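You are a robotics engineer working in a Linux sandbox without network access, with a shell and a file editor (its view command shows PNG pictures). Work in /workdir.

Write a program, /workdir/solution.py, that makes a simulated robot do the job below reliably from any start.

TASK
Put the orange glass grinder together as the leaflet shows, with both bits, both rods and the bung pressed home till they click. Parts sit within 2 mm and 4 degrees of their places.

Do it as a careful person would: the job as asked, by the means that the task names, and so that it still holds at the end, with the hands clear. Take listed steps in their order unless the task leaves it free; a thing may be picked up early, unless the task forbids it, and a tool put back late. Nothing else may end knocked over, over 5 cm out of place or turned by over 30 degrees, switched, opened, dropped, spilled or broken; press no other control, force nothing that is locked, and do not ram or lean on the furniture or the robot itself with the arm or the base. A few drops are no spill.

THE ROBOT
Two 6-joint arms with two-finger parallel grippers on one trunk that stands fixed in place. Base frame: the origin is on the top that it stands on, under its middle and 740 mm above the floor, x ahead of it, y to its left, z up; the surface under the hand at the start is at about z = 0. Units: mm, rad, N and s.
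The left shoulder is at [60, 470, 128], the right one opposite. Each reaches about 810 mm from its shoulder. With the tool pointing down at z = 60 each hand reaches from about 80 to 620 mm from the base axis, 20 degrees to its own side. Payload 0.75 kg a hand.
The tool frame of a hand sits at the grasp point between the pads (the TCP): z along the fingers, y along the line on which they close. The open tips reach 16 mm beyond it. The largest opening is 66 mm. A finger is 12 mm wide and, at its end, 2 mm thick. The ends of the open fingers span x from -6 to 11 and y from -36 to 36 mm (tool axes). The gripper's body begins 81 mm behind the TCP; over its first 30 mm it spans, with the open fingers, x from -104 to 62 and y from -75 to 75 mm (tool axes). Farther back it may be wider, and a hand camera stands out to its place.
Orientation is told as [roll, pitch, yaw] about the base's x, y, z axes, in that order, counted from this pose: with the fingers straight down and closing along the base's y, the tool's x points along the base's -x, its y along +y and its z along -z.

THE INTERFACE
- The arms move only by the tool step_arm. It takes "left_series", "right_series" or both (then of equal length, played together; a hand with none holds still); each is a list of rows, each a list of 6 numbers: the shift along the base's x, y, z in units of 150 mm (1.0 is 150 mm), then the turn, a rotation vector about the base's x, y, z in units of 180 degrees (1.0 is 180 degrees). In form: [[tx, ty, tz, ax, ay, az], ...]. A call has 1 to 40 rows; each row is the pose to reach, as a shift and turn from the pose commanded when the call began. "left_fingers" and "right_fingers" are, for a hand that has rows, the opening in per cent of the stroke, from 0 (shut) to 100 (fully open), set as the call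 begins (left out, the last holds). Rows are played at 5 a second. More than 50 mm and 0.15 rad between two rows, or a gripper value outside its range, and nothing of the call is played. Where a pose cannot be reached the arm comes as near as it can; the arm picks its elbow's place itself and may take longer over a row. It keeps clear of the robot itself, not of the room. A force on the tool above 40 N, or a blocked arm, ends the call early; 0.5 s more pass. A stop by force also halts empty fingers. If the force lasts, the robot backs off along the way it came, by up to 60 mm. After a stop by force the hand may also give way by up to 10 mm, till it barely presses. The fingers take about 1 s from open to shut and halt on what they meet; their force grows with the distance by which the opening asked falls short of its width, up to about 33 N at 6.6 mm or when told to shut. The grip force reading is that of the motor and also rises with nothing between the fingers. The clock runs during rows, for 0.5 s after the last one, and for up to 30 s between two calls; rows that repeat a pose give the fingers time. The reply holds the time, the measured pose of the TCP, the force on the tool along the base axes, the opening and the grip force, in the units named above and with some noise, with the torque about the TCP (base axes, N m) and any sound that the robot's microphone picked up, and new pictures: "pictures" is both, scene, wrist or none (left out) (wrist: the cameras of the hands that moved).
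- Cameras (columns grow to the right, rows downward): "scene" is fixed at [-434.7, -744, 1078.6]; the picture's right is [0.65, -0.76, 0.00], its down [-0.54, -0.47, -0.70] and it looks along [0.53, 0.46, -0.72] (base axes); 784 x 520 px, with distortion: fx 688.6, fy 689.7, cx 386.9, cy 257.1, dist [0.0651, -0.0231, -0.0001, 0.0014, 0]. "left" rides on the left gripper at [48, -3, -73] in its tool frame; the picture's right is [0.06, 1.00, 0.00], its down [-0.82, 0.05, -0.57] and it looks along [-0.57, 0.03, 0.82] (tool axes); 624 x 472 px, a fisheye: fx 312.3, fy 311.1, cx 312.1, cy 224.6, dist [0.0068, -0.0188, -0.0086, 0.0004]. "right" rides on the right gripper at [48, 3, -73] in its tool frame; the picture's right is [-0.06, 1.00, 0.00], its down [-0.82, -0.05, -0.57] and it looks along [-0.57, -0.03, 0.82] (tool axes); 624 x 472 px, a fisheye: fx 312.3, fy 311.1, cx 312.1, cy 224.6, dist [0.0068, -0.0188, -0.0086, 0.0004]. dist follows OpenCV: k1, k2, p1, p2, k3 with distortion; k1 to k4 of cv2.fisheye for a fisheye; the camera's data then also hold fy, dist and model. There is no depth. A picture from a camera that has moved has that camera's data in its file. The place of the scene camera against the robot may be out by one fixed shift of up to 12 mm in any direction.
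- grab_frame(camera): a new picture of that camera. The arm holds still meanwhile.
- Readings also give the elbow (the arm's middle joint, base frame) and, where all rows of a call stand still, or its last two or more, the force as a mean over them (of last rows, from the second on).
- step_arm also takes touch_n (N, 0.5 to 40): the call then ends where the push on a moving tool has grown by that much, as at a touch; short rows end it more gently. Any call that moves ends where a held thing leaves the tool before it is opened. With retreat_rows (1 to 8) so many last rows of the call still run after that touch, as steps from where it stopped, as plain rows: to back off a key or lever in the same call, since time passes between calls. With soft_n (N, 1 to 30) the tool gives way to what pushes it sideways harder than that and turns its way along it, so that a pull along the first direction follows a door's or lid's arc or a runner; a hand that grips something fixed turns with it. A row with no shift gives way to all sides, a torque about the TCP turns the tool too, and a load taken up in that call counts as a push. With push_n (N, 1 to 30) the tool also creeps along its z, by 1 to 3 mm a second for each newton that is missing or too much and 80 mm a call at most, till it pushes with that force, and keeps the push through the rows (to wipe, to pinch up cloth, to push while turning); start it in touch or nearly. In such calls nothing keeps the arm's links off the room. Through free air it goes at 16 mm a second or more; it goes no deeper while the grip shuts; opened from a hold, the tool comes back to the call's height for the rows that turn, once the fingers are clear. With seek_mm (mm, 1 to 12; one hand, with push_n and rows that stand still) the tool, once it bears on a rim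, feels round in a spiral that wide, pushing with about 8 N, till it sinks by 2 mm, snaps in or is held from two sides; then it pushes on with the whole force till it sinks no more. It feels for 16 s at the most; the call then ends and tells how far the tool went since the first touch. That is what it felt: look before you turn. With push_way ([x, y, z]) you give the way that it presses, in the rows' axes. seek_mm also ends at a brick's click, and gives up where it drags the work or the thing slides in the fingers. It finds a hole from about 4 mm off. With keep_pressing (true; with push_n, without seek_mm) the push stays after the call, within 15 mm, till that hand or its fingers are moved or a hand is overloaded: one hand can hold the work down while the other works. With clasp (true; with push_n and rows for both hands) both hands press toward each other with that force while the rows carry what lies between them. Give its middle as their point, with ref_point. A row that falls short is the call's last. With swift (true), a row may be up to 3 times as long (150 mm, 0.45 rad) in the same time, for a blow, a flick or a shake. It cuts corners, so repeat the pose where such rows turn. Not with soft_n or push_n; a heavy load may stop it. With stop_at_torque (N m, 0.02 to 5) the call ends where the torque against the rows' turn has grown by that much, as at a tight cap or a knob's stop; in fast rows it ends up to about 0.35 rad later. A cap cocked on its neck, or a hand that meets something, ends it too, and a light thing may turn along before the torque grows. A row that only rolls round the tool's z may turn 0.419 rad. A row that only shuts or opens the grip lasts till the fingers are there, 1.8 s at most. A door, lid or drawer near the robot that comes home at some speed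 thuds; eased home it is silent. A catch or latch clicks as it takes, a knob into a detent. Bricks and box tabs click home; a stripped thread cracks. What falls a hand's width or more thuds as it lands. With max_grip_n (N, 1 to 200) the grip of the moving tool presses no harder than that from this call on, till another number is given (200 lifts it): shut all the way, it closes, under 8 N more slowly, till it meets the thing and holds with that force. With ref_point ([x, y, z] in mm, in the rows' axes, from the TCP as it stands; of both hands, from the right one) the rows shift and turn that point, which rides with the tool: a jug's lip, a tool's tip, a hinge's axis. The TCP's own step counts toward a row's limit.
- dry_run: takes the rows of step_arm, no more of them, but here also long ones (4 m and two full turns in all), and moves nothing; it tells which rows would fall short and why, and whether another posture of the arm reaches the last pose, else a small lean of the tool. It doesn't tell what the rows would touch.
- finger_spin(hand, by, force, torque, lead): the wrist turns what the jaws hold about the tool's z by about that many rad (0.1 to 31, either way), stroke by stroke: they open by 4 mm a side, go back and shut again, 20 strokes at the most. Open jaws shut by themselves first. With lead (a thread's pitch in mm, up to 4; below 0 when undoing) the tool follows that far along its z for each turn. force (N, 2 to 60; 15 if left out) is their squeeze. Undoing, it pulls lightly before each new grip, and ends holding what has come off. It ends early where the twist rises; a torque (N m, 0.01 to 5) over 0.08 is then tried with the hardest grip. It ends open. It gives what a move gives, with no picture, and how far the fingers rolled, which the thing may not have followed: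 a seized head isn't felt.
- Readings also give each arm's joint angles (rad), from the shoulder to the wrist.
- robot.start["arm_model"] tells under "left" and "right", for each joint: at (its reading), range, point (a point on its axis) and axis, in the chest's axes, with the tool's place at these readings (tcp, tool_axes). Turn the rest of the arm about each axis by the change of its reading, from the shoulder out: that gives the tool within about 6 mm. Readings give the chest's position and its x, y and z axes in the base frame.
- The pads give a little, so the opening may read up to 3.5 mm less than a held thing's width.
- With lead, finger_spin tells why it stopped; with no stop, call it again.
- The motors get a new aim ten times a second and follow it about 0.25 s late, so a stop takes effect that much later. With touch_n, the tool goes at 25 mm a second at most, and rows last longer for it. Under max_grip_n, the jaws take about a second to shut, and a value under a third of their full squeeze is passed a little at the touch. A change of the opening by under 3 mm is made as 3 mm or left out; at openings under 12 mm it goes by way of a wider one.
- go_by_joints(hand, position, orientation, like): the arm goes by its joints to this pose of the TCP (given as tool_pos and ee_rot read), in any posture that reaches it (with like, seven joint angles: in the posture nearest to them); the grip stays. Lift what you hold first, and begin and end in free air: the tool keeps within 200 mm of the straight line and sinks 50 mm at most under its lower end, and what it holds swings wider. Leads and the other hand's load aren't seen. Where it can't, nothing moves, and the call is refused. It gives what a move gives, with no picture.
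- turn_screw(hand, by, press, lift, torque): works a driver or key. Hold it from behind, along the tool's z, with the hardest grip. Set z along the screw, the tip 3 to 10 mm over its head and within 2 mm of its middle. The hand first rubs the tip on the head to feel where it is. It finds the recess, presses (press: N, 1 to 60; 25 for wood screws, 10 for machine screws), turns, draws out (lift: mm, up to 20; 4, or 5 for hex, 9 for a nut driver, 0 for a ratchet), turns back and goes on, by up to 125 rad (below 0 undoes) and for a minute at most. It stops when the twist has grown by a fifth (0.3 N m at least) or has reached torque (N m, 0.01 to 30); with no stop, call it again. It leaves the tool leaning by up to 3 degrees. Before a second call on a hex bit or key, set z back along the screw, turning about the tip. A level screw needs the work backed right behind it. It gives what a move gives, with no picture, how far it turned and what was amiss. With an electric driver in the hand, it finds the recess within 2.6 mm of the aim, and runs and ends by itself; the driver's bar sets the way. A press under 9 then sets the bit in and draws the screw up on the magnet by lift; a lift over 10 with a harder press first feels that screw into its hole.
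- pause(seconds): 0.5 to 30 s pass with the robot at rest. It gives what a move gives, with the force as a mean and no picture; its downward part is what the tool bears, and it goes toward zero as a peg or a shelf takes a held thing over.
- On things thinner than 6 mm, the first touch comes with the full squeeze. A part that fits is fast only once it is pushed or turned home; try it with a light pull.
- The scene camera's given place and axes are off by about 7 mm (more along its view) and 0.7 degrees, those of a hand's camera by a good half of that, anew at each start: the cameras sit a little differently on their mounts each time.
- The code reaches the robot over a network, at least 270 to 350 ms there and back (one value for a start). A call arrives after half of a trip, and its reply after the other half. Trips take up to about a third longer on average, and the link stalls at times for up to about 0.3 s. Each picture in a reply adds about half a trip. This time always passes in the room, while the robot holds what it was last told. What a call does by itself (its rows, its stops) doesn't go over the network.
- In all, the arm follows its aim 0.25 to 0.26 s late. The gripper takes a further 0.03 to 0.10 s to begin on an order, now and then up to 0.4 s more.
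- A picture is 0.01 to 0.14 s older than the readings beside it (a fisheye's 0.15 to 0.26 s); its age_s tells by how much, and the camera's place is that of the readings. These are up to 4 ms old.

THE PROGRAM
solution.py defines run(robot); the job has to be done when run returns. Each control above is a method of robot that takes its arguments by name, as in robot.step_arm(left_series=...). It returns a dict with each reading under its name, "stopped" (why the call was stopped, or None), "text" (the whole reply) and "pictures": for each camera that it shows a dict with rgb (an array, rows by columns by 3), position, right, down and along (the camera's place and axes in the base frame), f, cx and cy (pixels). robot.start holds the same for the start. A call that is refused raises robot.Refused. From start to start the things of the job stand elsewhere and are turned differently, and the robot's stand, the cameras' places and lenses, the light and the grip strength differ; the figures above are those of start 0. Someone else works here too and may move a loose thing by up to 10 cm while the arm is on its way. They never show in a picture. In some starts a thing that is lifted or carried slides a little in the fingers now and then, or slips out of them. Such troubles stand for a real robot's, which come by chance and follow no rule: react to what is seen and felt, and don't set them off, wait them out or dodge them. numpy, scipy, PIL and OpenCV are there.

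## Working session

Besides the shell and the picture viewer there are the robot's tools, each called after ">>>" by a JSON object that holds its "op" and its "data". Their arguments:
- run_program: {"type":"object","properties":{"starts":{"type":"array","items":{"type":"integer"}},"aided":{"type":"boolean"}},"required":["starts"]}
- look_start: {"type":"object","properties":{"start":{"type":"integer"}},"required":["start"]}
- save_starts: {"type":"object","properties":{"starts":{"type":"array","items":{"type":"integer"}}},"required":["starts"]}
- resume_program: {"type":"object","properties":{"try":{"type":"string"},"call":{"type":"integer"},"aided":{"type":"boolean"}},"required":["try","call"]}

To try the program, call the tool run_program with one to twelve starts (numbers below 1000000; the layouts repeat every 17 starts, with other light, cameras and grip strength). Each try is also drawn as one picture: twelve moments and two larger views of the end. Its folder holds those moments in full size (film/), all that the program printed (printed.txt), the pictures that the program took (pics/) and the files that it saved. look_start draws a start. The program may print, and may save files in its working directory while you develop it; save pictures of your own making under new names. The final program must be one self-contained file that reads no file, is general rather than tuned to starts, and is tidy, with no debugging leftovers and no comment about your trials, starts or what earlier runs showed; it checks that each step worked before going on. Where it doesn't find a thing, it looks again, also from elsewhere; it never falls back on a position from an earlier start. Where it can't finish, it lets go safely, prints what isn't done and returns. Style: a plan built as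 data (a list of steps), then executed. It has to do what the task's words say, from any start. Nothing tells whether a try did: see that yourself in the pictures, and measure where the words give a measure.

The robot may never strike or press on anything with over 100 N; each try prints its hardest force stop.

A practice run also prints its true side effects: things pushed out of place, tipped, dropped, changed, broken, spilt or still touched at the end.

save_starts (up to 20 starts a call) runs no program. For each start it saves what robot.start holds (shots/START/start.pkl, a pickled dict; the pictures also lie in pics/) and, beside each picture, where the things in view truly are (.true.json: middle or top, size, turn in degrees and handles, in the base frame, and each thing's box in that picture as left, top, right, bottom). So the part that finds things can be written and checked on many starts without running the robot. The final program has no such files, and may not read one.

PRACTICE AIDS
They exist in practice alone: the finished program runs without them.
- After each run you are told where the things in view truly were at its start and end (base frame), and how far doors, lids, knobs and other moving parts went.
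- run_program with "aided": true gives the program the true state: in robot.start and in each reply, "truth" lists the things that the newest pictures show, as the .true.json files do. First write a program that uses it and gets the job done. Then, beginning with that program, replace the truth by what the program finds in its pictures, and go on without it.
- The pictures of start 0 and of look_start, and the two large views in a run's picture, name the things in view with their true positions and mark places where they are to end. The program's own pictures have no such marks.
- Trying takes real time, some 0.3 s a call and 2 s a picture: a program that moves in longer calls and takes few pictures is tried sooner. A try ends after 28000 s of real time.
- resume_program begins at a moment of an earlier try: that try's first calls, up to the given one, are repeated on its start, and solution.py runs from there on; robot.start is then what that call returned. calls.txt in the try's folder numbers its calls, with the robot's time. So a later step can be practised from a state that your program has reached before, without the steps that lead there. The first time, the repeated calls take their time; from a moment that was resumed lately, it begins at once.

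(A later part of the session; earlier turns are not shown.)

View /workdir/tmp/a.png

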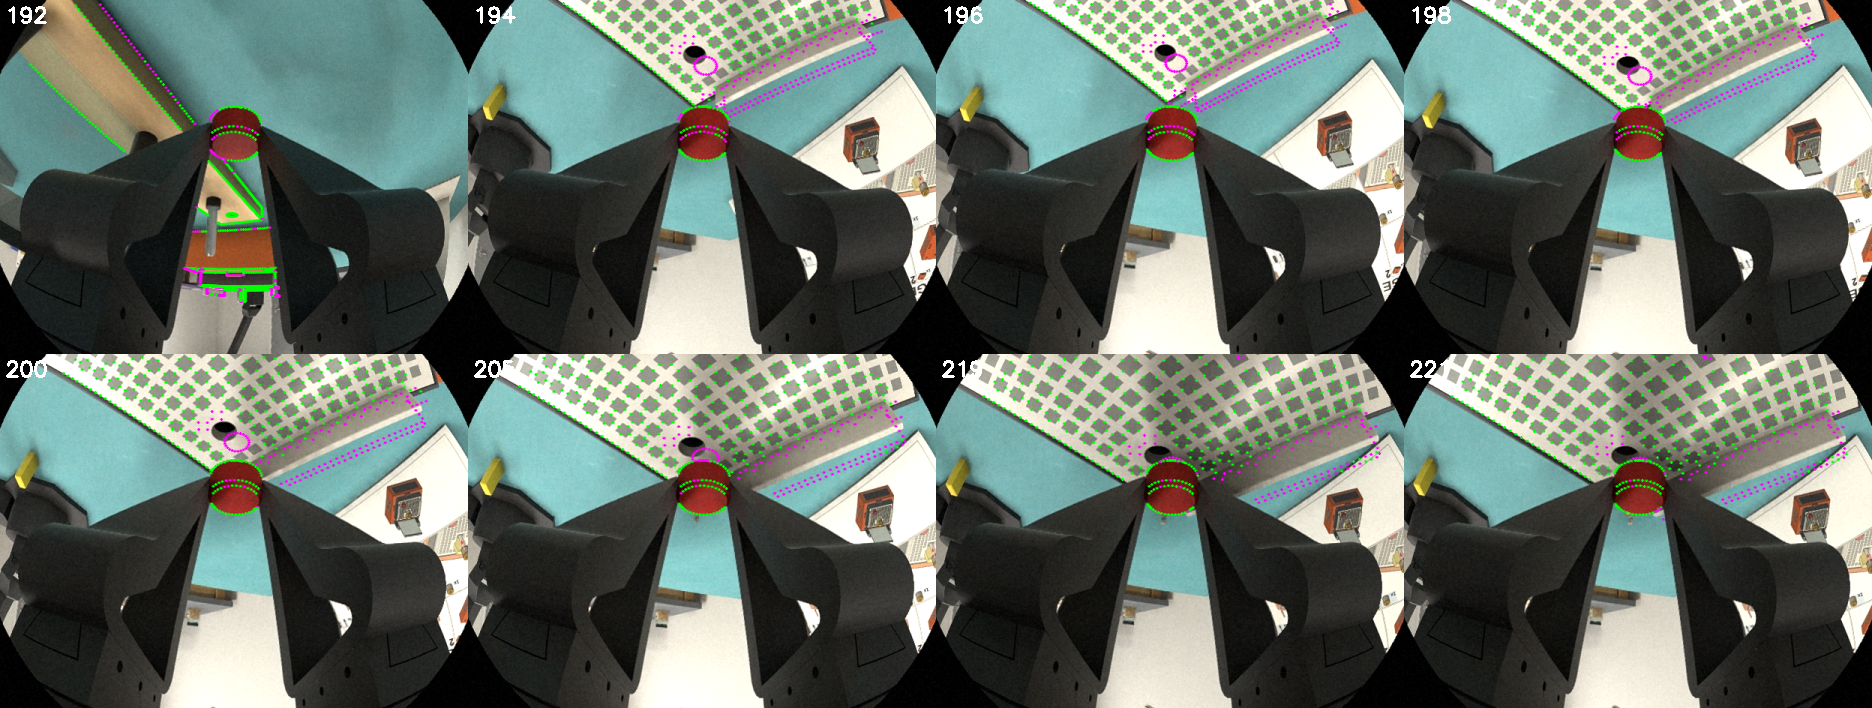

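```bash
cd /workdir/dev; wc -l p??_*.py; cat p00_head.py p10_shape.py p15_parts.py
```

```text
    72 p00_head.py
   154 p10_shape.py
   171 p15_parts.py
   264 p20_picture.py
    42 p30_hand.py
   157 p40_arm.py
   127 p50_belief.py
   247 p55_view.py
   111 p60_room.py
   273 p70_rig.py
   101 p75_grips.py
   421 p80_job.py
  2140 total
import collections
import functools
import itertools
import re

import cv2
import numpy as np
from scipy.ndimage import gaussian_filter1d
from scipy.spatial.transform import Rotation

DEG = np.pi / 180
EX, EY, EZ = np.eye(3)
HANDS = ("left", "right")


# ------------------------------------------------------------------ geometry

def turn(vector):
    """Rotation matrix of a rotation vector."""
    return cv2.Rodrigues(np.asarray(vector, float))[0]


def frame(position=(0, 0, 0), rotation=None):
    T = np.eye(4)
    T[:3, 3] = position
    if rotation is not None:
        T[:3, :3] = rotation
    return T


def inverse(T):
    return frame(-T[:3, :3].T @ T[:3, 3], T[:3, :3].T)


def apply(T, points):
    return np.asarray(points, float) @ T[:3, :3].T + T[:3, 3]


def nudge(T, d):
    """T shifted by d[:3] and turned by d[3:], both in its own axes."""
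    return T @ frame(d[:3], turn(d[3:]))


def offset(A, B):
    """The d for which nudge(A, d) is B."""
    T = inverse(A) @ B
    return np.r_[T[:3, 3], Rotation.from_matrix(T[:3, :3]).as_rotvec()]


def skew(v):
    return np.array([[0, -v[2], v[1]], [v[2], 0, -v[0]], [-v[1], v[0], 0.0]])


def riding(T):
    """Matrix that turns a nudge of a frame into the nudge of a frame riding on it at T."""
    R = T[:3, :3].T
    return np.block([[R, -R @ skew(T[:3, 3])], [np.zeros((3, 3)), R]])


def unit(v):
    v = np.asarray(v, float)
    return v / np.maximum(np.linalg.norm(v, axis=-1, keepdims=True), 1e-12)


def angle_between(a, b):
    return float(np.arccos(np.clip(unit(a) @ unit(b), -1, 1)))


def spread(*sigmas):
    """Covariance of a pose from three sigmas in mm and three in degrees."""
    return np.diag(np.square(np.array(sigmas) * [1, 1, 1, DEG, DEG, DEG]))


# ------------------------------------------------------------------ shapes

# Colours of lit tops, by what factors they may look darker or lighter, and how much their tint varies.
COLOURS = dict(table=(75, 114, 110, 0.4, 1.5, 1), orange=(166, 90, 52, 0.35, 1.5, 1), white=(160, 160, 145, 0.48, 1.8, 1),
               black=(52, 53, 50, 0.0, 1.55, 1), grey=(100, 100, 90, 0.5, 2.5, 1), grit=(85, 90, 78, 0.4, 2.5, 1.1),
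               red=(124, 36, 29, 0.3, 1.7, 1.6), yellow=(161, 145, 47, 0.35, 1.6, 1.1), brass=(130, 103, 38, 0.45, 2, 1.6),
               olive=(52, 60, 22, 0.5, 2.6, 1.6), steel=(85, 90, 82, 0.4, 2.2, 1.2), wood=(136, 116, 82, 0.45, 1.6, 1),
               hole=(21, 20, 12, 0.0, 2.5, 2.5))
NAMES, DARK = list(COLOURS), 15.0
TONES = np.log(np.array([c[:3] for c in COLOURS.values()]) + DARK)
SHINY = np.isin(NAMES, ["brass", "olive", "steel", "grit"])


class Shape:
    """A rigid thing made of boxes and upright cylinders, with sample points on its edges."""

    def __init__(self, pitch):
        self.pitch = pitch
        self.boxes, self.posts, self.limbs, self.panes = [], [], [], []
        self.points, self.tangents, self.inward = np.zeros((3, 0, 3))
        self.trust = np.zeros(0)

    def edge(self, points, tangents, trust, inward=(0, 0, 0)):
        self.points = np.vstack([self.points, points])
        self.tangents = np.vstack([self.tangents, np.broadcast_to(tangents, points.shape)])
        self.inward = np.vstack([self.inward, np.broadcast_to(inward, points.shape)])
        self.trust = np.r_[self.trust, np.broadcast_to(trust, len(points))]

    def stations(self, length):
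        n = max(1, int(length / self.pitch + 0.43))
        return (np.arange(n) + 0.5) / n

    def line(self, a, b, trust=1.0):
        a, b = np.array(a, float), np.array(b, float)
        self.edge(a + np.outer(self.stations(np.linalg.norm(b - a)), b - a), unit(b - a), trust)

    def ring(self, x, y, z, r, trust=1.0):
        a = 2 * np.pi * self.stations(2 * np.pi * r * max(1, self.pitch / 1.5))
        c, s = np.cos(a), np.sin(a)
        self.edge(np.c_[x + r * c, y + r * s, z + 0 * a], np.c_[-s, c, 0 * a], trust)

    def box(self, xs, ys, zs, colour, trust=1.0, foot=0.0):
        xs, ys = sorted(xs), sorted(ys)
        self.boxes.append(np.r_[xs[0], ys[0], zs[0], xs[1], ys[1], zs[1], NAMES.index(colour)])
        corners = [(xs[0], ys[0]), (xs[1], ys[0]), (xs[1], ys[1]), (xs[0], ys[1])]
        for a, b in zip(corners, corners[1:] + corners[:1]):
            if trust:
                self.line(a + (zs[1],), b + (zs[1],), trust)
                self.line(a + (zs[0],), a + (zs[1],), trust)
            if foot:
                self.line(a + (zs[0],), b + (zs[0],), foot)

    def post(self, x, y, r, zs, colour, trust=1.0, foot=0.0, side=None):
        self.posts.append(np.r_[x, y, r, zs, NAMES.index(colour)])
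        side = trust if side is None else side
        if trust:
            self.ring(x, y, zs[1], r, trust)
        if foot:
            self.ring(x, y, zs[0], r, foot)
        if side:
            for s in self.stations((zs[1] - zs[0]) * max(1, self.pitch / 1.5)):
                self.limbs.append((x, y, zs[0] + s * (zs[1] - zs[0]), r, side))

    def hole(self, x, y, r, z, colour="hole", trust=1.0):
        self.post(x, y, r, (z - 0.3, z + 0.01), colour, trust, side=0)

    def spot(self, x, y, z, half, trust):
        """A dark square printed on a light top."""
        for way in (EX, EY, -EX, -EY):
            self.edge(np.array([[x, y, z]]) + half * way, np.cross(EZ, way), trust, -way)

    def loaded(self, load):
        """This shape together with others, given as (shape, shift) pairs."""
        whole = Shape(self.pitch)
        for shape, (x, y, z) in [(self, (0, 0, 0))] + load:
            whole.boxes += [b + [x, y, z, x, y, z, 0] for b in shape.boxes]
            whole.posts += [p + [x, y, 0, z, z, 0] for p in shape.posts]
            whole.limbs += [np.add(limb, [x, y, z, 0, 0]) for limb in shape.limbs]
            whole.edge(shape.points + (x, y, z), shape.tangents, shape.trust, shape.inward)
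        return whole if load else self

    def samples(self, eye):
        """Edge points as seen from eye: places, tangents, the way into printed squares, weights."""
        points, tangents, inward, trust = [self.points], [self.tangents], [self.inward], [self.trust]
        if self.limbs:
            limbs = np.array(self.limbs)
            to_eye = eye[:2] - limbs[:, :2]
            ratio = limbs[:, 3] / np.maximum(np.linalg.norm(to_eye, axis=1), 1e-6)
            for sign in (1, -1):
                a = np.arctan2(to_eye[:, 1], to_eye[:, 0]) + sign * np.arccos(np.minimum(ratio, 1))
                points.append(limbs[:, :3] + limbs[:, 3:4] * np.c_[np.cos(a), np.sin(a), 0 * a])
                tangents.append(np.tile(EZ, (len(a), 1)))
                inward.append(np.zeros((len(a), 3)))
                trust.append(limbs[:, 4] * (ratio < 0.6))
        return [np.concatenate(v) for v in (points, tangents, inward, trust)]

    def bounds(self):
        """The lowest and the highest corner of a box round the thing."""
        corners = [b[i:i + 3] for b in self.boxes + self.panes for i in (0, 3)]
        corners += [np.r_[p[:2] + sign * p[2], p[4 if sign > 0 else 3]] for p in self.posts for sign in (-1, 1)]
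        return np.min(corners or self.points, 0), np.max(corners or self.points, 0)

    def distance(self, points):
        """How far the points lie outside the thing."""
        best = np.full(len(points), np.inf)
        gaps = [np.maximum(b[:3] - points, points - b[3:6]) for b in self.boxes + self.panes]
        gaps += [np.c_[np.hypot(*(points[:, :2] - p[:2]).T) - p[2], np.maximum(p[3] - points[:, 2], points[:, 2] - p[4])]
                 for p in self.posts]
        for gap in gaps:
            best = np.minimum(best, np.linalg.norm(np.maximum(gap, 0), axis=1) + np.minimum(gap.max(1), 0))
        return best

    def cast(self, eye, rays, shrink=0.0):
        """First hits of rays from eye: distances, normals, colour numbers."""
        n = len(rays)
        rays = np.where(np.abs(rays) < 1e-9, 1e-9, rays)
        best, normal, colour = np.full(n, np.inf), np.zeros((n, 3)), np.zeros(n, int)
        for b in self.boxes:
            t0, t1 = (b[:3] + shrink - eye) / rays, (b[3:6] - shrink - eye) / rays
            near = np.minimum(t0, t1)
            t = near.max(1)
            hit = (t < np.maximum(t0, t1).min(1)) & (t > 0) & (t < best)
            best[hit], colour[hit] = t[hit], b[6]
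            normal[hit] = -np.sign(rays[hit]) * (near[hit] == t[hit, None])
        flat = np.sum(rays[:, :2] ** 2, 1)
        for p in self.posts:
            o = eye[:2] - p[:2]
            mid = -(rays[:, :2] @ o) / flat
            square = mid ** 2 - (o @ o - (p[2] - shrink) ** 2) / flat
            half = np.sqrt(np.maximum(square, 0))
            t0, t1 = (p[3] + shrink - eye[2]) / rays[:, 2], (p[4] - shrink - eye[2]) / rays[:, 2]
            t = np.maximum(mid - half, np.minimum(t0, t1))
            hit = (square > 0) & (t < np.minimum(mid + half, np.maximum(t0, t1))) & (t > 0) & (t < best)
            best[hit], colour[hit] = t[hit], p[5]
            wall = np.c_[(o + t[hit, None] * rays[hit, :2]) / p[2], np.zeros(hit.sum())]
            normal[hit] = np.where((t == mid - half)[hit, None], wall, -np.sign(rays[hit, 2:]) * EZ)
        return best, normal, colour


def cast_all(bodies, rays, shrink=0.0):
    """First hits of camera rays on (shape, pose in the camera) pairs; a miss has the table's colour."""
    n = len(rays)
    best, normal, colour = np.full(n, np.inf), np.zeros((n, 3)), np.zeros(n, int)
    for shape, T in bodies:
        low, high = shape.bounds
        middle = apply(T, (low + high) / 2)
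        near = np.flatnonzero(middle @ middle - np.maximum(rays @ middle, 0) ** 2 < np.sum((high - low + 2 - 2 * shrink) ** 2) / 4)
        if len(near):
            t, normals, colours = shape.cast(inverse(T)[:3, 3], rays[near] @ T[:3, :3], shrink)
            hit = t < best[near]
            best[near[hit]], normal[near[hit]], colour[near[hit]] = t[hit], normals[hit] @ T[:3, :3].T, colours[hit]
    return best, normal, colour


# ------------------------------------------------------------------ the things of the job

TOP, STAND_TOP = 72.0, 18.0  # heights of the motor base's top and of the stand
LEDGE, PLATE = 19.0, 6.6  # height of the pan's ledges, thickness of the grid
SHAFT, SOCKET_X, SOCKET_Y = (0, 5), 60, 78


def base_shape():
    s = Shape(4.0)
    s.box((-84.7, 84.7), (-94.8, 94.8), (5, TOP), "orange", foot=0.3)
    for k in (1, -1):
        s.box((k * 69, k * 75.8), (-30, 0), (TOP, TOP + 5.9), "orange", foot=0.5)
        s.box((-15, 15), (k * 69 - 15, k * 75.8 - 15), (TOP, TOP + 5.9), "orange", foot=0.5)
        s.hole(k * SOCKET_X, SOCKET_Y, 5.65, TOP)
    s.post(*SHAFT, 5.95, (TOP, TOP + 21.5), "steel", foot=0.5)
    s.post(*SHAFT, 4, (TOP, TOP + 52.5), "steel", trust=0.3, side=1)
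    return s


def pan_shape():
    s = Shape(3.0)
    s.box((-67.9, 67.9), (-67.9, 67.9), (0, 3.6), "black", trust=0, foot=0.3)
    for k in (1, -1):
        s.box((k * 65.15, k * 67.9), (-67.9, 67.9), (0, 25.3), "black")
        s.box((-67.9, 67.9), (k * 65.15, k * 67.9), (0, 25.3), "black")
        s.box((k * 59.3, k * 65.15), (-65.15, 65.15), (3.6, LEDGE - 0.5), "black", foot=0.5)
        s.line((-65, k * 65.15, 3.6), (65, k * 65.15, 3.6), 0.5)
    s.post(0, 20, 9.4, (3.6, 16), "black", foot=0.5)
    s.hole(0, 20, 7.1, 16)
    return s


def grid_shape():
    s = Shape(3.0)
    s.box((-64.2, 64.2), (-64.2, 9.4), (0, PLATE), "white", foot=0.3)
    s.box((-64.2, 64.2), (44.6, 64.2), (0, PLATE), "white", foot=0.3)
    for k in (1, -1):
        s.box((k * 10.6, k * 64.2), (9.4, 30.4), (0, PLATE), "white", foot=0.3)
        s.box((k * 13.6, k * 64.2), (30.4, 44.6), (0, PLATE), "white", foot=0.3)
        s.box((k * 59.6, k * 62.8), (-44.8, 44.8), (PLATE, 22.5), "white")
    s.hole(36, -40, 5.95, PLATE)
    for i, j in itertools.product(range(-6, 7), repeat=2):
        if not (abs(i) <= 1 <= j <= 5 or abs(i) == 2 and 3 <= j <= 5 or 3 <= i <= 5 and -5 <= j <= -4):
            s.spot(9 * i, 9 * j, PLATE + 0.18, 2.95, 0.5)
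    return s


def sponge_shape():
    s = Shape(1.5)
    s.box((-12, 12), (-5.2, 5.2), (0, 46), "yellow", trust=0.5, foot=0.5)
    s.box((-13, 13), (-6.5, 6.5), (1.5, 44.5), "yellow", foot=1)
    return s


def bung_shape():
    s = Shape(1.5)
    s.post(0, 0, 4.2, (0, 1.2), "red", trust=0, foot=0.3)
    s.post(0, 0, 5.4, (1.2, 7), "red", trust=0, foot=0.5, side=0.5)
    s.post(0, 0, 11, (7, 17.4), "red", foot=1)
    s.post(0, 0, 9.7, (17.4, 19), "red", trust=0.5, side=0)
    return s


def large_bit_shape():
    s = Shape(1.5)
    s.post(0, 0, 9.45, (0, 2), "olive", trust=0.3, foot=1, side=1)
    s.post(0, 0, 9.45, (2, 16.8), "grit")
    s.post(0, 0, 9.45, (16.8, 21.98), "olive", trust=0, side=1)
    s.hole(0, 0, 9.45, 21.98, "brass")
    s.hole(0, 0, 4.3, 22)
    return s


def small_bit_shape():
    s = Shape(1.5)
    s.post(0, 0, 7.05, (0, 14), "olive", trust=0, foot=1, side=1)
    s.hole(0, 0, 7.05, 14, "brass")
    s.post(0, 0, 2.9, (15.9, 28.6), "grit", foot=0.5)
    return s


def rod_shape():
    s = Shape(1.5)
    s.post(0, 0, 5, (1.5, 14), "steel", trust=0, foot=0.3, side=1)
    s.post(0, 0, 3.5, (0, 1.5), "steel", trust=0, foot=0.3)
    s.post(0, 0, 7.95, (14, 24), "black", foot=1)
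    s.post(0, 0, 4.97, (24, 71.5), "steel", trust=0, foot=0.5, side=1)
    s.post(0, 0, 3.3, (71.5, 75), "steel", trust=0.5, side=0)
    return s


def shield_shape():
    s = Shape(2.0)
    for k in (1, -1):
        s.post(k * SOCKET_X, 0, 8.8, (0, 32), "black", foot=1)
        s.hole(k * SOCKET_X, 0, 5.6, 32, trust=0.3)
    s.box((-51.9, 51.9), (-2.5, 2.5), (95, 102), "black", foot=1)
    s.panes.append(np.array([-52, -2, 0, 52, 2, 96]))
    return s


def stand_shape():
    s = Shape(3.0)
    s.box((-169.6, 169.6), (-29.8, 29.8), (0, STAND_TOP - 0.4), "wood", foot=0.3)
    for x in (40, 90, 140):
        s.hole(x, 0, 5.9, STAND_TOP - 0.3)
    for x in (-140, -20):
        s.post(x, 0, 4.5, (STAND_TOP, 32), "wood", trust=0.3)
    return s


def leaflet_shape():
    """The sheet and its prop, in the axes of the leaning sheet."""
    s = Shape(8.0)
    s.box((-210, 210), (-0.5, 0), (0, 297), "white", trust=0)
    s.line((-210, -0.5, 0), (210, -0.5, 0))
    for x in (-210, 210):
        s.line((x, -0.5, 0), (x, -0.5, 110))
    s.box((71.5, 132), (-0.6, -0.5), (10.5, 77.5), "orange", trust=1, foot=1)
    s.box((78, 126), (-0.7, -0.6), (14, 62), "grey", trust=0)
    s.panes.append(np.array([-210, 0, -90, 210, 170, 297]))
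    return s


def fixed_shape():
    """The robot's mast and the feet of its arms."""
    s = Shape(50)
    s.post(0, 0, 60, (0, 70), "black", trust=0)
    s.post(0, 0, 40, (0, 1000), "black", trust=0)
    for side in (1, -1):
        s.post(60, side * 470, 115, (0, 30), "black", trust=0)
        s.post(60, side * 470, 86, (0, 190), "black", trust=0)
    return s


def resting(shape, axis, angle):
    """The pose in which the shape lies on a level top when tipped by that many degrees."""
    R = turn(axis * angle * DEG)
    return frame((0, 0, -min(shape.points @ R[2])), R)


class Kind:
    """What is known of a thing: its shape, its telling colours, how often it repeats round its
    axis (0 if round), and the ways in which it can lie besides standing upright."""

    def __init__(self, shape, colours, repeats, tipped=(), upright=np.eye(4)):
        self.shape, self.colours, self.repeats = shape, colours, repeats
        self.rests = [upright] + [resting(shape, axis, angle) for axis, angle in tipped]
        self.middle, self.size = np.mean(shape.bounds, 0), np.ptp(shape.bounds, axis=0)


YELLOWS = ["yellow", "brass", "olive"]
ROD = Kind(rod_shape(), ["steel", "black"], 0, [(EX, 93.5)])
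KINDS = {
    "base": Kind(base_shape(), ["orange"], 1),
    "stand": Kind(stand_shape(), ["wood"], 1),
    "pan": Kind(pan_shape(), ["black"], 1),
    "grid": Kind(grid_shape(), ["white"], 1),
    "leaflet": Kind(leaflet_shape(), ["white"], 1, upright=frame((0, 0, 10), turn(-31 * DEG * EX))),
    "shield": Kind(shield_shape(), ["black"], 2, [(EX, 94)]),
    "sponge": Kind(sponge_shape(), YELLOWS, 2, [(EX, 90), (EY, 90)]),
    "large bit": Kind(large_bit_shape(), YELLOWS, 0, [(EX, 90), (EX, 180)]),
    "small bit": Kind(small_bit_shape(), YELLOWS, 0, [(EX, 90)]),
    "bung": Kind(bung_shape(), ["red"], 0, [(EX, 46), (EX, 90), (EX, 180)]),
    "first rod": ROD,
    "second rod": ROD,
}
ON_STAND = {"first rod": (90, 0, 4), "second rod": (40, 0, 4), "shield": (-80, 0, STAND_TOP)}
FIXED = fixed_shape()
```

```bash
cd /workdir/dev; cat p20_picture.py p30_hand.py p40_arm.py
```

```text
# ------------------------------------------------------------------ pictures


class Picture:
    """One camera picture with its lens; `clear` marks the pixels that show the room."""

    def __init__(self, data, gain=1.0):
        self.rgb = (np.asarray(data["rgb"]) * np.float32(gain)).astype(np.float32)
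        self.maps = {}
        self.focal = np.array([data["f"], data.get("fy", data["f"])])
        self.centre = np.array([data["cx"], data["cy"]])
        self.dist = np.array(data.get("dist", [0, 0, 0, 0, 0]), float)
        self.fisheye = data.get("model") == "fisheye"
        axes = np.array([data["right"], data["down"], data["along"]], float).T
        self.read = frame(data["position"], Rotation.from_matrix(axes).as_matrix())
        rows, columns = self.rgb.shape[:2]
        self.clear = np.zeros((rows, columns), np.uint8)
        self.clear[3:-3, 3:-3] = 1
        if self.fisheye:
            v, u = np.mgrid[:rows, :columns]
            self.clear[np.hypot(u - self.centre[0], v - self.centre[1]) > 0.98 * self.focal[0]] = 0

    def bend(self, t):
        k, s = self.dist, t * t
        if self.fisheye:
            return t * (1 + s * (k[0] + s * (k[1] + s * (k[2] + s * k[3]))))
        return t * (1 + s * (k[0] + s * k[1]))

    def project(self, P):
        r = np.maximum(np.hypot(P[..., 0], P[..., 1]), 1e-9)
        t = np.minimum(np.arctan2(r, P[..., 2]), 1.5 if self.fisheye else 0.9)
        return P[..., :2] * (self.bend(t if self.fisheye else np.tan(t)) / r)[..., None] * self.focal + self.centre

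    def rays(self, pixels):
        m = (np.asarray(pixels, float) - self.centre) / self.focal
        r = np.maximum(np.linalg.norm(m, axis=-1, keepdims=True), 1e-9)
        t = np.minimum(r, 1.4)
        for _ in range(6):
            t = np.minimum(t + r - self.bend(t), 1.5)
        t = t if self.fisheye else np.arctan(t)
        return np.concatenate([m / r * np.sin(t), np.cos(t)], -1)

    def cells(self, pixels):
        rows, columns = self.clear.shape
        return np.clip(pixels[..., 1] + 0.5, 0, rows - 1).astype(int), np.clip(pixels[..., 0] + 0.5, 0, columns - 1).astype(int)

    def shows(self, pixels):
        return self.clear[self.cells(pixels)] > 0

    def likeness(self, colour):
        """How much each pixel looks like that colour, from 0 to 1."""
        if colour not in self.maps:
            *rgb, darkest, lightest, play = COLOURS[colour]
            seen = cv2.GaussianBlur(self.rgb, (3, 3), 0.7)
            level = np.clip(seen @ np.ones(3, np.float32) / sum(rgb), darkest, lightest)
            miss = np.log((seen + DARK) / (level[..., None] * np.float32(rgb) + DARK))
            redder, yellower = 1 / 0.15 / play, 1 / 0.2 / play
            miss = np.square(miss @ np.float32([[redder, 0, 2], [-redder, yellower, 2], [0, -yellower, 2]])) @ np.ones(3, np.float32)
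            self.maps[colour] = 1 / (1 + miss ** 2)
        return self.maps[colour]

    def colours(self, pixels):
        pixels = pixels.astype(np.float32)
        return cv2.remap(self.rgb, pixels[..., 0], pixels[..., 1], cv2.INTER_CUBIC, borderMode=cv2.BORDER_REPLICATE)


class Outline:
    """The edges of a body that a picture should show, and the edges found near them.

    Away from the bare table, a crease or a shiny face may show with any contrast.
    """

    WEIGH = np.eye(3) - 0.4 / 3

    def __init__(self, picture, shape, T, others, up, on_table):
        self.picture = picture
        points, tangents, inward, trust = shape.samples(inverse(T)[:3, 3])
        P = apply(T, points)
        pixels = picture.project(P)
        along = (picture.project(P + 0.1 * tangents @ T[:3, :3].T) - pixels) / 0.1
        normals = unit(along) @ np.array([[0, 1], [-1, 0]])
        index = np.flatnonzero((trust > 0) & picture.shows(pixels))
        bodies = [(shape, T)] + others
        depth = cast_all(bodies, unit(P[index]), 0.2)[0]
        index = index[depth > np.linalg.norm(P[index], axis=1) - 0.3]
        sides = []
        for sign in (-1, 1):
            t, normal, colour = cast_all(bodies, picture.rays(pixels[index] + sign * 1.3 * normals[index]))
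            shade = np.where(np.isinf(t), 0, np.log(0.6 + 0.4 * np.clip(normal @ up, -0.3, 1)))
            sides.append((np.minimum(t, 1e4), TONES[colour] + shade[:, None], colour))
        change = sides[1][1] - sides[0][1]
        into = picture.project(P[index] + inward[index] @ T[:3, :3].T) - pixels[index]
        into = np.sum(into * normals[index], 1)
        printed = np.any(inward[index] != 0, axis=1)
        change[printed] = np.outer(np.sign(into[printed]), TONES[NAMES.index("grey")] - TONES[NAMES.index("white")])
        change = change @ self.WEIGH
        size = np.linalg.norm(change, axis=1)
        apart = np.abs(sides[1][0] - sides[0][0]) > 0.03 * sides[0][0]
        keep = np.where(printed, np.abs(into) > 0.6, (size > 0.08) | apart)
        self.index = index = index[keep]
        self.points, self.normals, self.pixels = points[index], normals[index], pixels[index]
        self.way = unit(change[keep]) * (size[keep] > 0.08)[:, None]
        self.size = size[keep]
        unsure = ((sides[0][2] == sides[1][2]) & ~printed | SHINY[sides[0][2]] | SHINY[sides[1][2]]) & (not on_table)
        self.least = np.where((unsure | (size <= 0.08))[keep], 0.6, 0.25)[:, None]
        length = np.linalg.norm(along[index], axis=1) * min(shape.pitch, 3.0)
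        self.weight = trust[index] * np.minimum(1, length / 4) * np.clip(self.size / 0.4, 0.3, 1)
        self.slopes = self.derivative(T)

    def derivative(self, T):
        """Pixels that each point moves across its edge for a nudge of the body."""
        P = apply(T, self.points)
        moves = [self.picture.project(P + 0.05 * T[:3, k]) - self.picture.project(P - 0.05 * T[:3, k]) for k in range(3)]
        shift = np.stack([np.sum(m * self.normals, 1) for m in moves], 1) / 0.1
        return np.c_[shift, np.cross(self.points, shift)]

    def search(self, reach, count=4):
        """Keeps the best edges within reach pixels of each point: their offsets and strengths."""
        steps = np.arange(-np.ceil(reach) - 3, np.ceil(reach) + 3.1, 0.5)
        spots = self.pixels[:, None] + steps[:, None] * self.normals[:, None]
        along = (self.normals @ np.array([[0, -1], [1, 0]]))[:, None]
        profile = sum(self.picture.colours(spots + k * along) for k in (-1.1, 0, 1.1)) / 3
        slope = gaussian_filter1d(profile, 1.3, axis=1, order=1) * 2
        level = np.maximum(gaussian_filter1d(profile, 4, axis=1), 0) + DARK
        relative = (slope / level) @ self.WEIGH
        signed = np.einsum("nsc,nc->ns", relative, self.way)
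        whole = np.linalg.norm(relative, axis=2)
        strength = np.maximum(signed, 0) / np.maximum(whole, 1e-6)
        strength = self.least + (1 - self.least) * strength ** 2
        strength *= whole ** 2 / (whole ** 2 + (0.025 + 0.04 * self.size[:, None]) ** 2)
        sharp = np.linalg.norm(gaussian_filter1d((np.maximum(profile, 0) / 100) ** 2, 1.3, axis=1, order=1), axis=2)
        a, b, c = sharp[:, :-2], sharp[:, 1:-1], sharp[:, 2:]
        peak = (b > a) & (b >= c) & self.picture.shows(spots[:, 1:-1]) & (np.abs(steps[1:-1]) <= reach)
        where = steps[1:-1] + 0.25 * (a - c) / np.minimum(a - 2 * b + c, -1e-9)
        strength = strength[:, 1:-1] * peak
        best = np.argsort(-strength, axis=1)[:, :count]
        self.found = np.take_along_axis(where, best, 1)
        self.strength = np.take_along_axis(strength, best, 1)

    def match(self, moved, sigma):
        """For points moved by so many pixels: the gap to the best edge, and how well it agrees."""
        gaps = self.found - moved[..., None]
        merit = self.strength * np.exp(-0.5 * (gaps / sigma) ** 2)
        best = merit.argmax(-1)[..., None]
        return np.take_along_axis(gaps, best, -1)[..., 0], np.take_along_axis(merit, best, -1)[..., 0]


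class Fit:
    """A body's pose in the camera, fitted to a picture from a guess with that covariance.

    `info` and `pull` are the normal equations of the picture alone, for a nudge of `pose`;
    `score` is the share of the expected edges that was found, `support` their amount.
    """

    NOISE = 0.55

    def __init__(self, picture, shape, guess, covariance, others=(), up=-EZ, on_table=True, slack=None, seed=0):
        self.pose, self.score, self.support = guess, 0.0, 0.0
        self.info, self.pull = np.zeros((6, 6)), np.zeros(6)
        prior = np.linalg.inv(covariance)
        for stage, sigma in enumerate((1.6, 1.1, 0.7, 0.6)):
            self.outline = o = Outline(picture, shape, self.pose, list(others), up, on_table)
            if o.weight.sum() < 4:
                self.score = self.support = 0.0
                return
            d = np.zeros(6)
            if stage == 0:
                if slack:
                    covariance = np.linalg.inv(prior + o.slopes.T @ o.slopes / (len(o.slopes) * slack ** 2) * 3)
                doubt = np.sqrt(np.percentile(np.einsum("ni,ij,nj->n", o.slopes, covariance, o.slopes), 85))
                o.search(np.clip(3 * doubt, 4, 45), 4 if doubt < 4 else 7)
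                d = self.explore(o, covariance, doubt, np.random.default_rng(seed))
            else:
                o.search(6 if stage == 1 else 3, 3)
            gone = offset(guess, self.pose)
            for _ in range(6):
                gap, merit = o.match(o.slopes @ d, sigma)
                weighted = o.slopes.T * (o.weight * merit / self.NOISE ** 2)
                self.info, self.pull = weighted @ o.slopes, weighted @ gap
                step = np.linalg.solve(self.info + prior, self.pull - prior @ (gone + d))
                d, self.pull = d + step, self.pull - self.info @ step
            self.pose = nudge(self.pose, d)
        self.gap, self.merit = o.match(o.slopes @ d, 0.9)
        self.support = float(o.weight @ self.merit)
        self.score = self.support / o.weight.sum()

    @staticmethod
    def explore(o, covariance, doubt, rng):
        """The best nudge among many drawn from the covariance and then drawn closer together."""
        if doubt < 0.8:
            return np.zeros(6)
        pick = rng.permutation(len(o.weight))[:260]
        slopes, weight = o.slopes[pick], o.weight[pick] / o.weight[pick].sum()
        grid = np.arange(-60, 60.1, 0.5)
        gaps = o.found[pick, None] - grid[:, None]
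        root = np.linalg.cholesky(covariance)
        draws = 1.3 * rng.standard_normal((2500 if doubt > 2.5 else 500, 6))
        draws[0] = 0
        sigma, scatter = max(1.5, 0.3 * doubt), 0.5
        for stage in range(7):
            table = np.max(o.strength[pick, None] * np.exp(-0.5 * (gaps / sigma) ** 2), axis=2)
            cells = np.clip(np.rint(draws @ (slopes @ root).T * 2 + 120), 0, 240).astype(int)
            value = table[np.arange(len(pick)), cells] @ weight - 0.002 * np.sum(draws ** 2, 1)
            best = draws[np.argsort(-value)[:max(4, 40 >> stage // 2)]]
            draws = np.vstack([best, np.repeat(best, 800 // len(best), 0)])
            draws[len(best):] += scatter * rng.standard_normal((len(draws) - len(best), 6)) * rng.random((len(draws) - len(best), 1))
            sigma, scatter = max(1.1, 0.75 * sigma), 0.7 * scatter
        return root @ best[0]



class Patch:
    """Points on a body with their colours, and points just beside it that should lack these colours."""

    SPOTS = np.sin(np.random.default_rng(0).uniform(-1.9, 1.9, (420, 3)))

    def __init__(self, picture, shape, T, others=()):
        self.picture, self.pose = picture, T
        low, high = shape.bounds
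        rim = np.clip(0.05 * max(high - low), 2.5, 12)
        rays = unit(apply(T, (low + high) / 2 + self.SPOTS * ((high - low) / 2 + rim)))
        depth, _, colour = cast_all([(shape, T)], rays)
        beside = np.isinf(depth)
        depth = np.where(beside, cast_all([(shape, T)], rays, -rim)[0], depth)
        behind, _, backdrop = cast_all(others, rays)
        self.own = [NAMES[i] for i in np.unique(colour[~beside]) if np.mean(colour[~beside] == i) > 0.12]
        keep = np.isfinite(depth) & (depth < behind + rim * beside)
        keep &= ~beside | ~np.isin(backdrop, [NAMES.index(c) for c in self.own])
        self.share = np.sum(keep & ~beside) / max(1, np.sum(~beside))
        self.points = apply(inverse(T), rays[keep] * depth[keep, None])
        self.colour = np.where(beside, -1, colour)[keep]
        self.colour[(self.points[:, 2] > 130) & beside[keep]] = -2

    def judge(self, nudges):
        """For each nudge: its merit, how well the colours agree, and the share of the body in view."""
        R = self.pose[:3, :3] @ Rotation.from_rotvec(nudges[:, 3:]).as_matrix()
        P = self.points @ R.transpose(0, 2, 1) + apply(self.pose, nudges[:, :3])[:, None]
        v, u = self.picture.cells(self.picture.project(P.astype(np.float32)))
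        shown, fits = self.picture.clear[v, u], np.zeros(u.shape)
        inside, beside = self.colour >= 0, self.colour == -1
        for i in np.unique(self.colour[inside]):
            fits[:, self.colour == i] = self.picture.likeness(NAMES[i])[v[:, self.colour == i], u[:, self.colour == i]]
        for colour in self.own:
            fits[:, beside] = np.maximum(fits[:, beside], self.picture.likeness(colour)[v[:, beside], u[:, beside]])
        good, bad = (fits * shown) @ inside, (fits * shown) @ beside
        merit = (good - 0.45 * (shown @ inside.astype(float))) / (1 + inside.sum()) - 0.5 * bad / (1 + beside.sum())
        agreement = good / (1 + shown @ inside.astype(float)) * (1 - bad / (1 + shown @ beside.astype(float)))
        return merit, agreement, self.share * (shown @ inside.astype(float)) / (1 + inside.sum())

    def rate(self):
        return [float(v[0]) for v in self.judge(np.zeros((1, 6)))]

    def search(self, covariance, rounds=6):
        """The pose of most merit among many drawn from the covariance and then drawn closer together."""
        rng, root = np.random.default_rng(0), np.linalg.cholesky(covariance)
        draws, scatter = 1.3 * rng.standard_normal((300, 6)), 0.6
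        draws[0] = 0
        for _ in range(rounds):
            value = self.judge(draws @ root.T)[0] - 0.002 * np.sum(draws ** 2, 1)
            best = draws[np.argsort(-value)[:6]]
            draws = np.vstack([best, np.repeat(best, 18, 0) + scatter * rng.standard_normal((108, 6)) * rng.random((108, 1))])
            scatter *= 0.65
        return nudge(self.pose, root @ best[0])

# ------------------------------------------------------------------ the hand as its camera sees it

PAD = frame((2.5, 0, 11))  # the spot between the pads that takes hold of a thing, in the tool
# Corners of a finger in tool axes, y counted from the pad: tip (two), back, far edge, knuckle, root.
TIP_NEAR, TIP_FAR, BACK, FAR = (8.04, 0.24, 17.05), (-2.0, -0.2, 15.86), (15.86, 20.33, -25), (-25.55, 6.46, -48)
KNUCKLE = [(17.5, 26, -35), (28, 24, -48), (25.5, 27, -55), (17, 30, -73), (10, 30, -90), (-35, 6, -85), (-29, 7, -56)]


def finger_points(corners, side, opening):
    return (np.array(corners, float) + [0, opening / 2, 0]) * [1, side, 1]


def finger_shape(opening):
    shape = Shape(1.0)
    for side in (1, -1):
        for a, b, start, end, n, inward in ((TIP_NEAR, TIP_FAR, 0.2, 0.8, 5, side * EY), (TIP_NEAR, BACK, 0.08, 0.8, 30, -EX),
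                                            (TIP_FAR, FAR, 0.04, 0.85, 40, side * EY)):
            a, b = finger_points([a, b], side, opening)
            shape.edge(a + np.outer(np.linspace(start, end, n), b - a), unit(b - a), 1.0, inward)
    return shape


def camera_mount(pictures, side, opening):
    """Where the camera truly sits on the tool, from where its pictures show the fingers."""
    axes = [[0.06 * side, -0.8167, -0.574], [0.9982, 0.049 * side, 0.0344 * side], [0, -0.575, 0.8181]]
    drawn = frame((47.6, -3 * side, -73.1), Rotation.from_matrix(axes).as_matrix())
    fits = [Fit(picture, finger_shape(opening), inverse(drawn), spread(3, 3, 5, 0.25, 0.25, 0.25), seed=seed)
            for picture in pictures for seed in range(3)]
    return inverse(max(fits, key=lambda fit: fit.score).pose)


def mask_fingers(picture, mount, opening):
    """Takes the fingers and the gripper's body out of the picture's clear area."""
    covered = np.zeros_like(picture.clear)
    for side in (1, -1):
        corners = finger_points([FAR, TIP_FAR, TIP_NEAR, BACK] + KNUCKLE + [FAR], side, opening)
        path = np.concatenate([np.linspace(a, b, 8) for a, b in zip(corners, corners[1:])])
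        cv2.fillPoly(covered, [np.rint(picture.project(apply(inverse(mount), path))).astype(np.int32)], 1)
    covered[425:] = 1
    picture.clear[cv2.dilate(covered, cv2.getStructuringElement(cv2.MORPH_ELLIPSE, (7, 7))) > 0] = 0



# ------------------------------------------------------------------ the arms

UPPER_ARM, FOREARM, HAND = np.array([59.55, 0, 300.0]), 300.0, 199.75
TOOL_AXES = np.array([[0, 0, 1], [0, 1, 0], [-1, 0, 0.0]])
LOW = np.array([-3.05, -1.81, -1.33, -3.05, 0.0, -3.05])
HIGH = np.array([3.05, 1.22, 1.53, 3.05, 2.19, 3.05])
MM_PER_RAD = np.array([450, 500, 400, 200, 200, 100.0])
STIFFNESS = np.array([150, 200, 310, 80, 125, 40.0]) * 1000  # N mm / rad
DOWN = np.diag([-1.0, 1, -1])


def about(axis, angles):
    """Rotation matrices about the x, y or z axis (0, 1, 2) for an array of angles."""
    R = np.zeros(np.shape(angles) + (3, 3))
    i, j = (axis + 1) % 3, (axis + 2) % 3
    R[..., axis, axis] = 1
    R[..., i, i] = R[..., j, j] = np.cos(angles)
    R[..., j, i] = np.sin(angles)
    R[..., i, j] = -np.sin(angles)
    return R


def links(q):
    """Elbow, wrist and tool frame, counted from the shoulder, for one or many sets of joint angles."""
    upper = about(2, q[..., 0]) @ about(1, q[..., 1])
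    lower = upper @ about(1, q[..., 2])
    hand = lower @ about(0, q[..., 3]) @ about(1, q[..., 4]) @ about(0, q[..., 5])
    elbow = upper @ UPPER_ARM
    wrist = elbow + FOREARM * lower[..., 0]
    T = np.zeros(q.shape[:-1] + (4, 4))
    T[..., :3, :3], T[..., :3, 3], T[..., 3, 3] = hand @ TOOL_AXES, wrist + HAND * hand[..., 0], 1
    return elbow, wrist, T


def forward(q):
    return links(q)[2]


def backward(T):
    """Joint angles for tool frames counted from the shoulder; out of reach, the arm is stretched."""
    wrist = T[..., :3, 3] - HAND * T[..., :3, 2]
    far, upper = np.linalg.norm(wrist, axis=-1), np.linalg.norm(UPPER_ARM)
    rise = np.arcsin(wrist[..., 2] / far)
    at_shoulder = np.arccos(np.clip((upper ** 2 + far ** 2 - FOREARM ** 2) / (2 * upper * far), -1, 1))
    at_wrist = np.arccos(np.clip((FOREARM ** 2 + far ** 2 - upper ** 2) / (2 * FOREARM * far), -1, 1))
    waist = np.arctan2(wrist[..., 1], wrist[..., 0])
    shoulder = np.arctan2(UPPER_ARM[2], UPPER_ARM[0]) - rise - at_shoulder
    R = about(1, rise - at_wrist) @ about(2, -waist) @ T[..., :3, :3] @ TOOL_AXES.T
    return np.stack([waist, shoulder, at_wrist - rise - shoulder, np.arctan2(R[..., 1, 0], -R[..., 2, 0]),
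                     np.arccos(np.clip(R[..., 0, 0], -1, 1)), np.arctan2(R[..., 0, 1], R[..., 0, 2])], -1)


def jacobian(q):
    """The nudge of the tool for a turn of each joint."""
    T = inverse(forward(q)) @ forward(q + 1e-6 * np.eye(6))
    return np.c_[T[:, :3, 3], T[:, 2, 1], T[:, 0, 2], T[:, 1, 0]].T / 1e-6


def over(waist, reach, height, lean=0):
    """Joint angles with the tool at that reach and height, leaning outward by so many degrees."""
    return backward(frame(rotation=turn(EZ * waist * DEG)) @ frame((reach, 0, height - 128), turn(-EY * lean * DEG) @ DOWN))


def dead_band(q):
    """How far each joint sags from its aim, and by how much more the aim must lead it before it turns."""
    reach = np.hypot(*links(q)[1][:2])
    return np.array([0, 0.053 * reach, 6.5, 0, 0, 0]) * 1e-3, np.array([3, 6 + 0.032 * reach, 3, 3.5, 4.5, 3.5]) * 1e-3


class Arm:
    """One arm in its own joint angles: where they are and what they are told."""

    WORTH_TURNING_BACK = np.array([1, 5, 3, 2, 2, 2]) * 1e-3

    def __init__(self, robot, name):
        self.robot, self.name = robot, name
        self.side = 1 if name == "left" else -1
        self.shoulder = frame(np.add(robot.start["arm_model"][name]["point"][1], robot.start["chest position"]))
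        self.bias, self.heard = np.zeros(6), []
        self.read(robot.start)
        self.lose_aim()

    def read(self, reply):
        self.reply = reply
        rotation = Rotation.from_euler("xyz", reply[self.name + "_ee_rot"]).as_matrix() @ DOWN
        self.joints = backward(inverse(self.shoulder) @ frame(reply[self.name + "_tool_pos"], rotation))
        self.opening = reply[self.name + "_grip_width"]
        self.force = np.array(reply[self.name + "_force"])
        self.heard += re.findall("heard:(.*)", reply.get("text", ""))

    def lose_aim(self):
        """After the robot has moved the aim by itself, it can only be guessed."""
        self.aim, self.aim_known = self.joints - dead_band(self.joints)[0] + self.bias, False

    def regain_aim(self):
        """Sets an unknown aim outright to where the arm stands."""
        if not self.aim_known:
            self.bias = np.zeros(6)
            self.lose_aim()
            T = self.shoulder @ forward(self.aim)
            try:
                self.read(self.robot.go_by_joints(hand=self.name, position=T[:3, 3].tolist(), like=list(self.reply[self.name + "_joint angles"]),
                                                  orientation=Rotation.from_matrix(T[:3, :3] @ DOWN).as_euler("xyz").tolist()))
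                self.aim_known = True
            except self.robot.Refused:
                pass

    def lead(self, path):
        """Aims that take the joints along the path in spite of their friction, and which way each is driven last."""
        aims, anchor, aim, driven = [], self.joints, self.aim, np.zeros(6)
        for q in path:
            sag, play = dead_band(q)
            way = np.sign(q - anchor)
            back = way * (aim - anchor + sag - self.bias) < 0
            moved = np.abs(q - anchor) > np.where(back, self.WORTH_TURNING_BACK, 0.0007)
            aim = np.where(moved, q - sag + self.bias + way * play, aim)
            anchor, driven = np.where(moved, q, anchor), np.where(moved, way, driven)
            aims.append(aim)
        return np.array(aims), driven

    def send(self, aims, opening=None, **options):
        """Plays the aims, with rows put in where they lie too far apart; tells why it stopped early."""
        rows = [self.aim]
        for aim in aims:
            d = offset(forward(rows[-1]), forward(aim))
            n = int(max(np.linalg.norm(d[:3]) / 46, np.linalg.norm(d[3:]) / 0.14)) + 1
            rows += list(np.linspace(rows[-1], aim, n + 1)[1:])
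        rows = np.array(rows[1:])
        if opening is not None:
            options[self.name + "_fingers"] = float(np.clip(opening / 0.66, 0, 100))
        while len(rows):
            start, T = forward(self.aim), forward(rows[:40])
            turns = Rotation.from_matrix(T[:, :3, :3] @ start[:3, :3].T).as_rotvec()
            n = int(np.argmax(np.r_[np.linalg.norm(turns, axis=1), 4] > 2.9))
            series = np.c_[(T[:, :3, 3] - start[:3, 3]) / 150, turns / np.pi][:n]
            self.read(self.robot.step_arm(**{self.name + "_series": series.tolist()}, **options))
            self.aim, rows = rows[n - 1], rows[n:]
            astray = "out of reach" in self.reply["text"] or np.abs(self.aim - self.joints).max() > 0.16
            if self.reply["stopped"] or astray:
                self.lose_aim()
                return self.reply["stopped"] or ("the arm fell short of its way" if astray else None)
        return None

    def follow(self, path, **options):
        """Moves through free air along the path of joint angles, and learns from where the joints come to rest."""
        before = self.joints
        aims, driven = self.lead(path)
        stopped = self.send(np.vstack([aims, aims[-1], aims[-1]]), **options)
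        if not stopped:
            sag, play = dead_band(self.joints)
            miss = self.aim - self.joints + sag - driven * play - self.bias
            turned = (driven != 0) & (np.abs(self.joints - before) > 0.004)
            stuck = (driven != 0) & (miss * driven > 0)
            self.bias += np.where(turned | stuck, [0.4, 0.8, 0.6, 0.4, 0.4, 0.4] * miss, 0)
        return stopped
```

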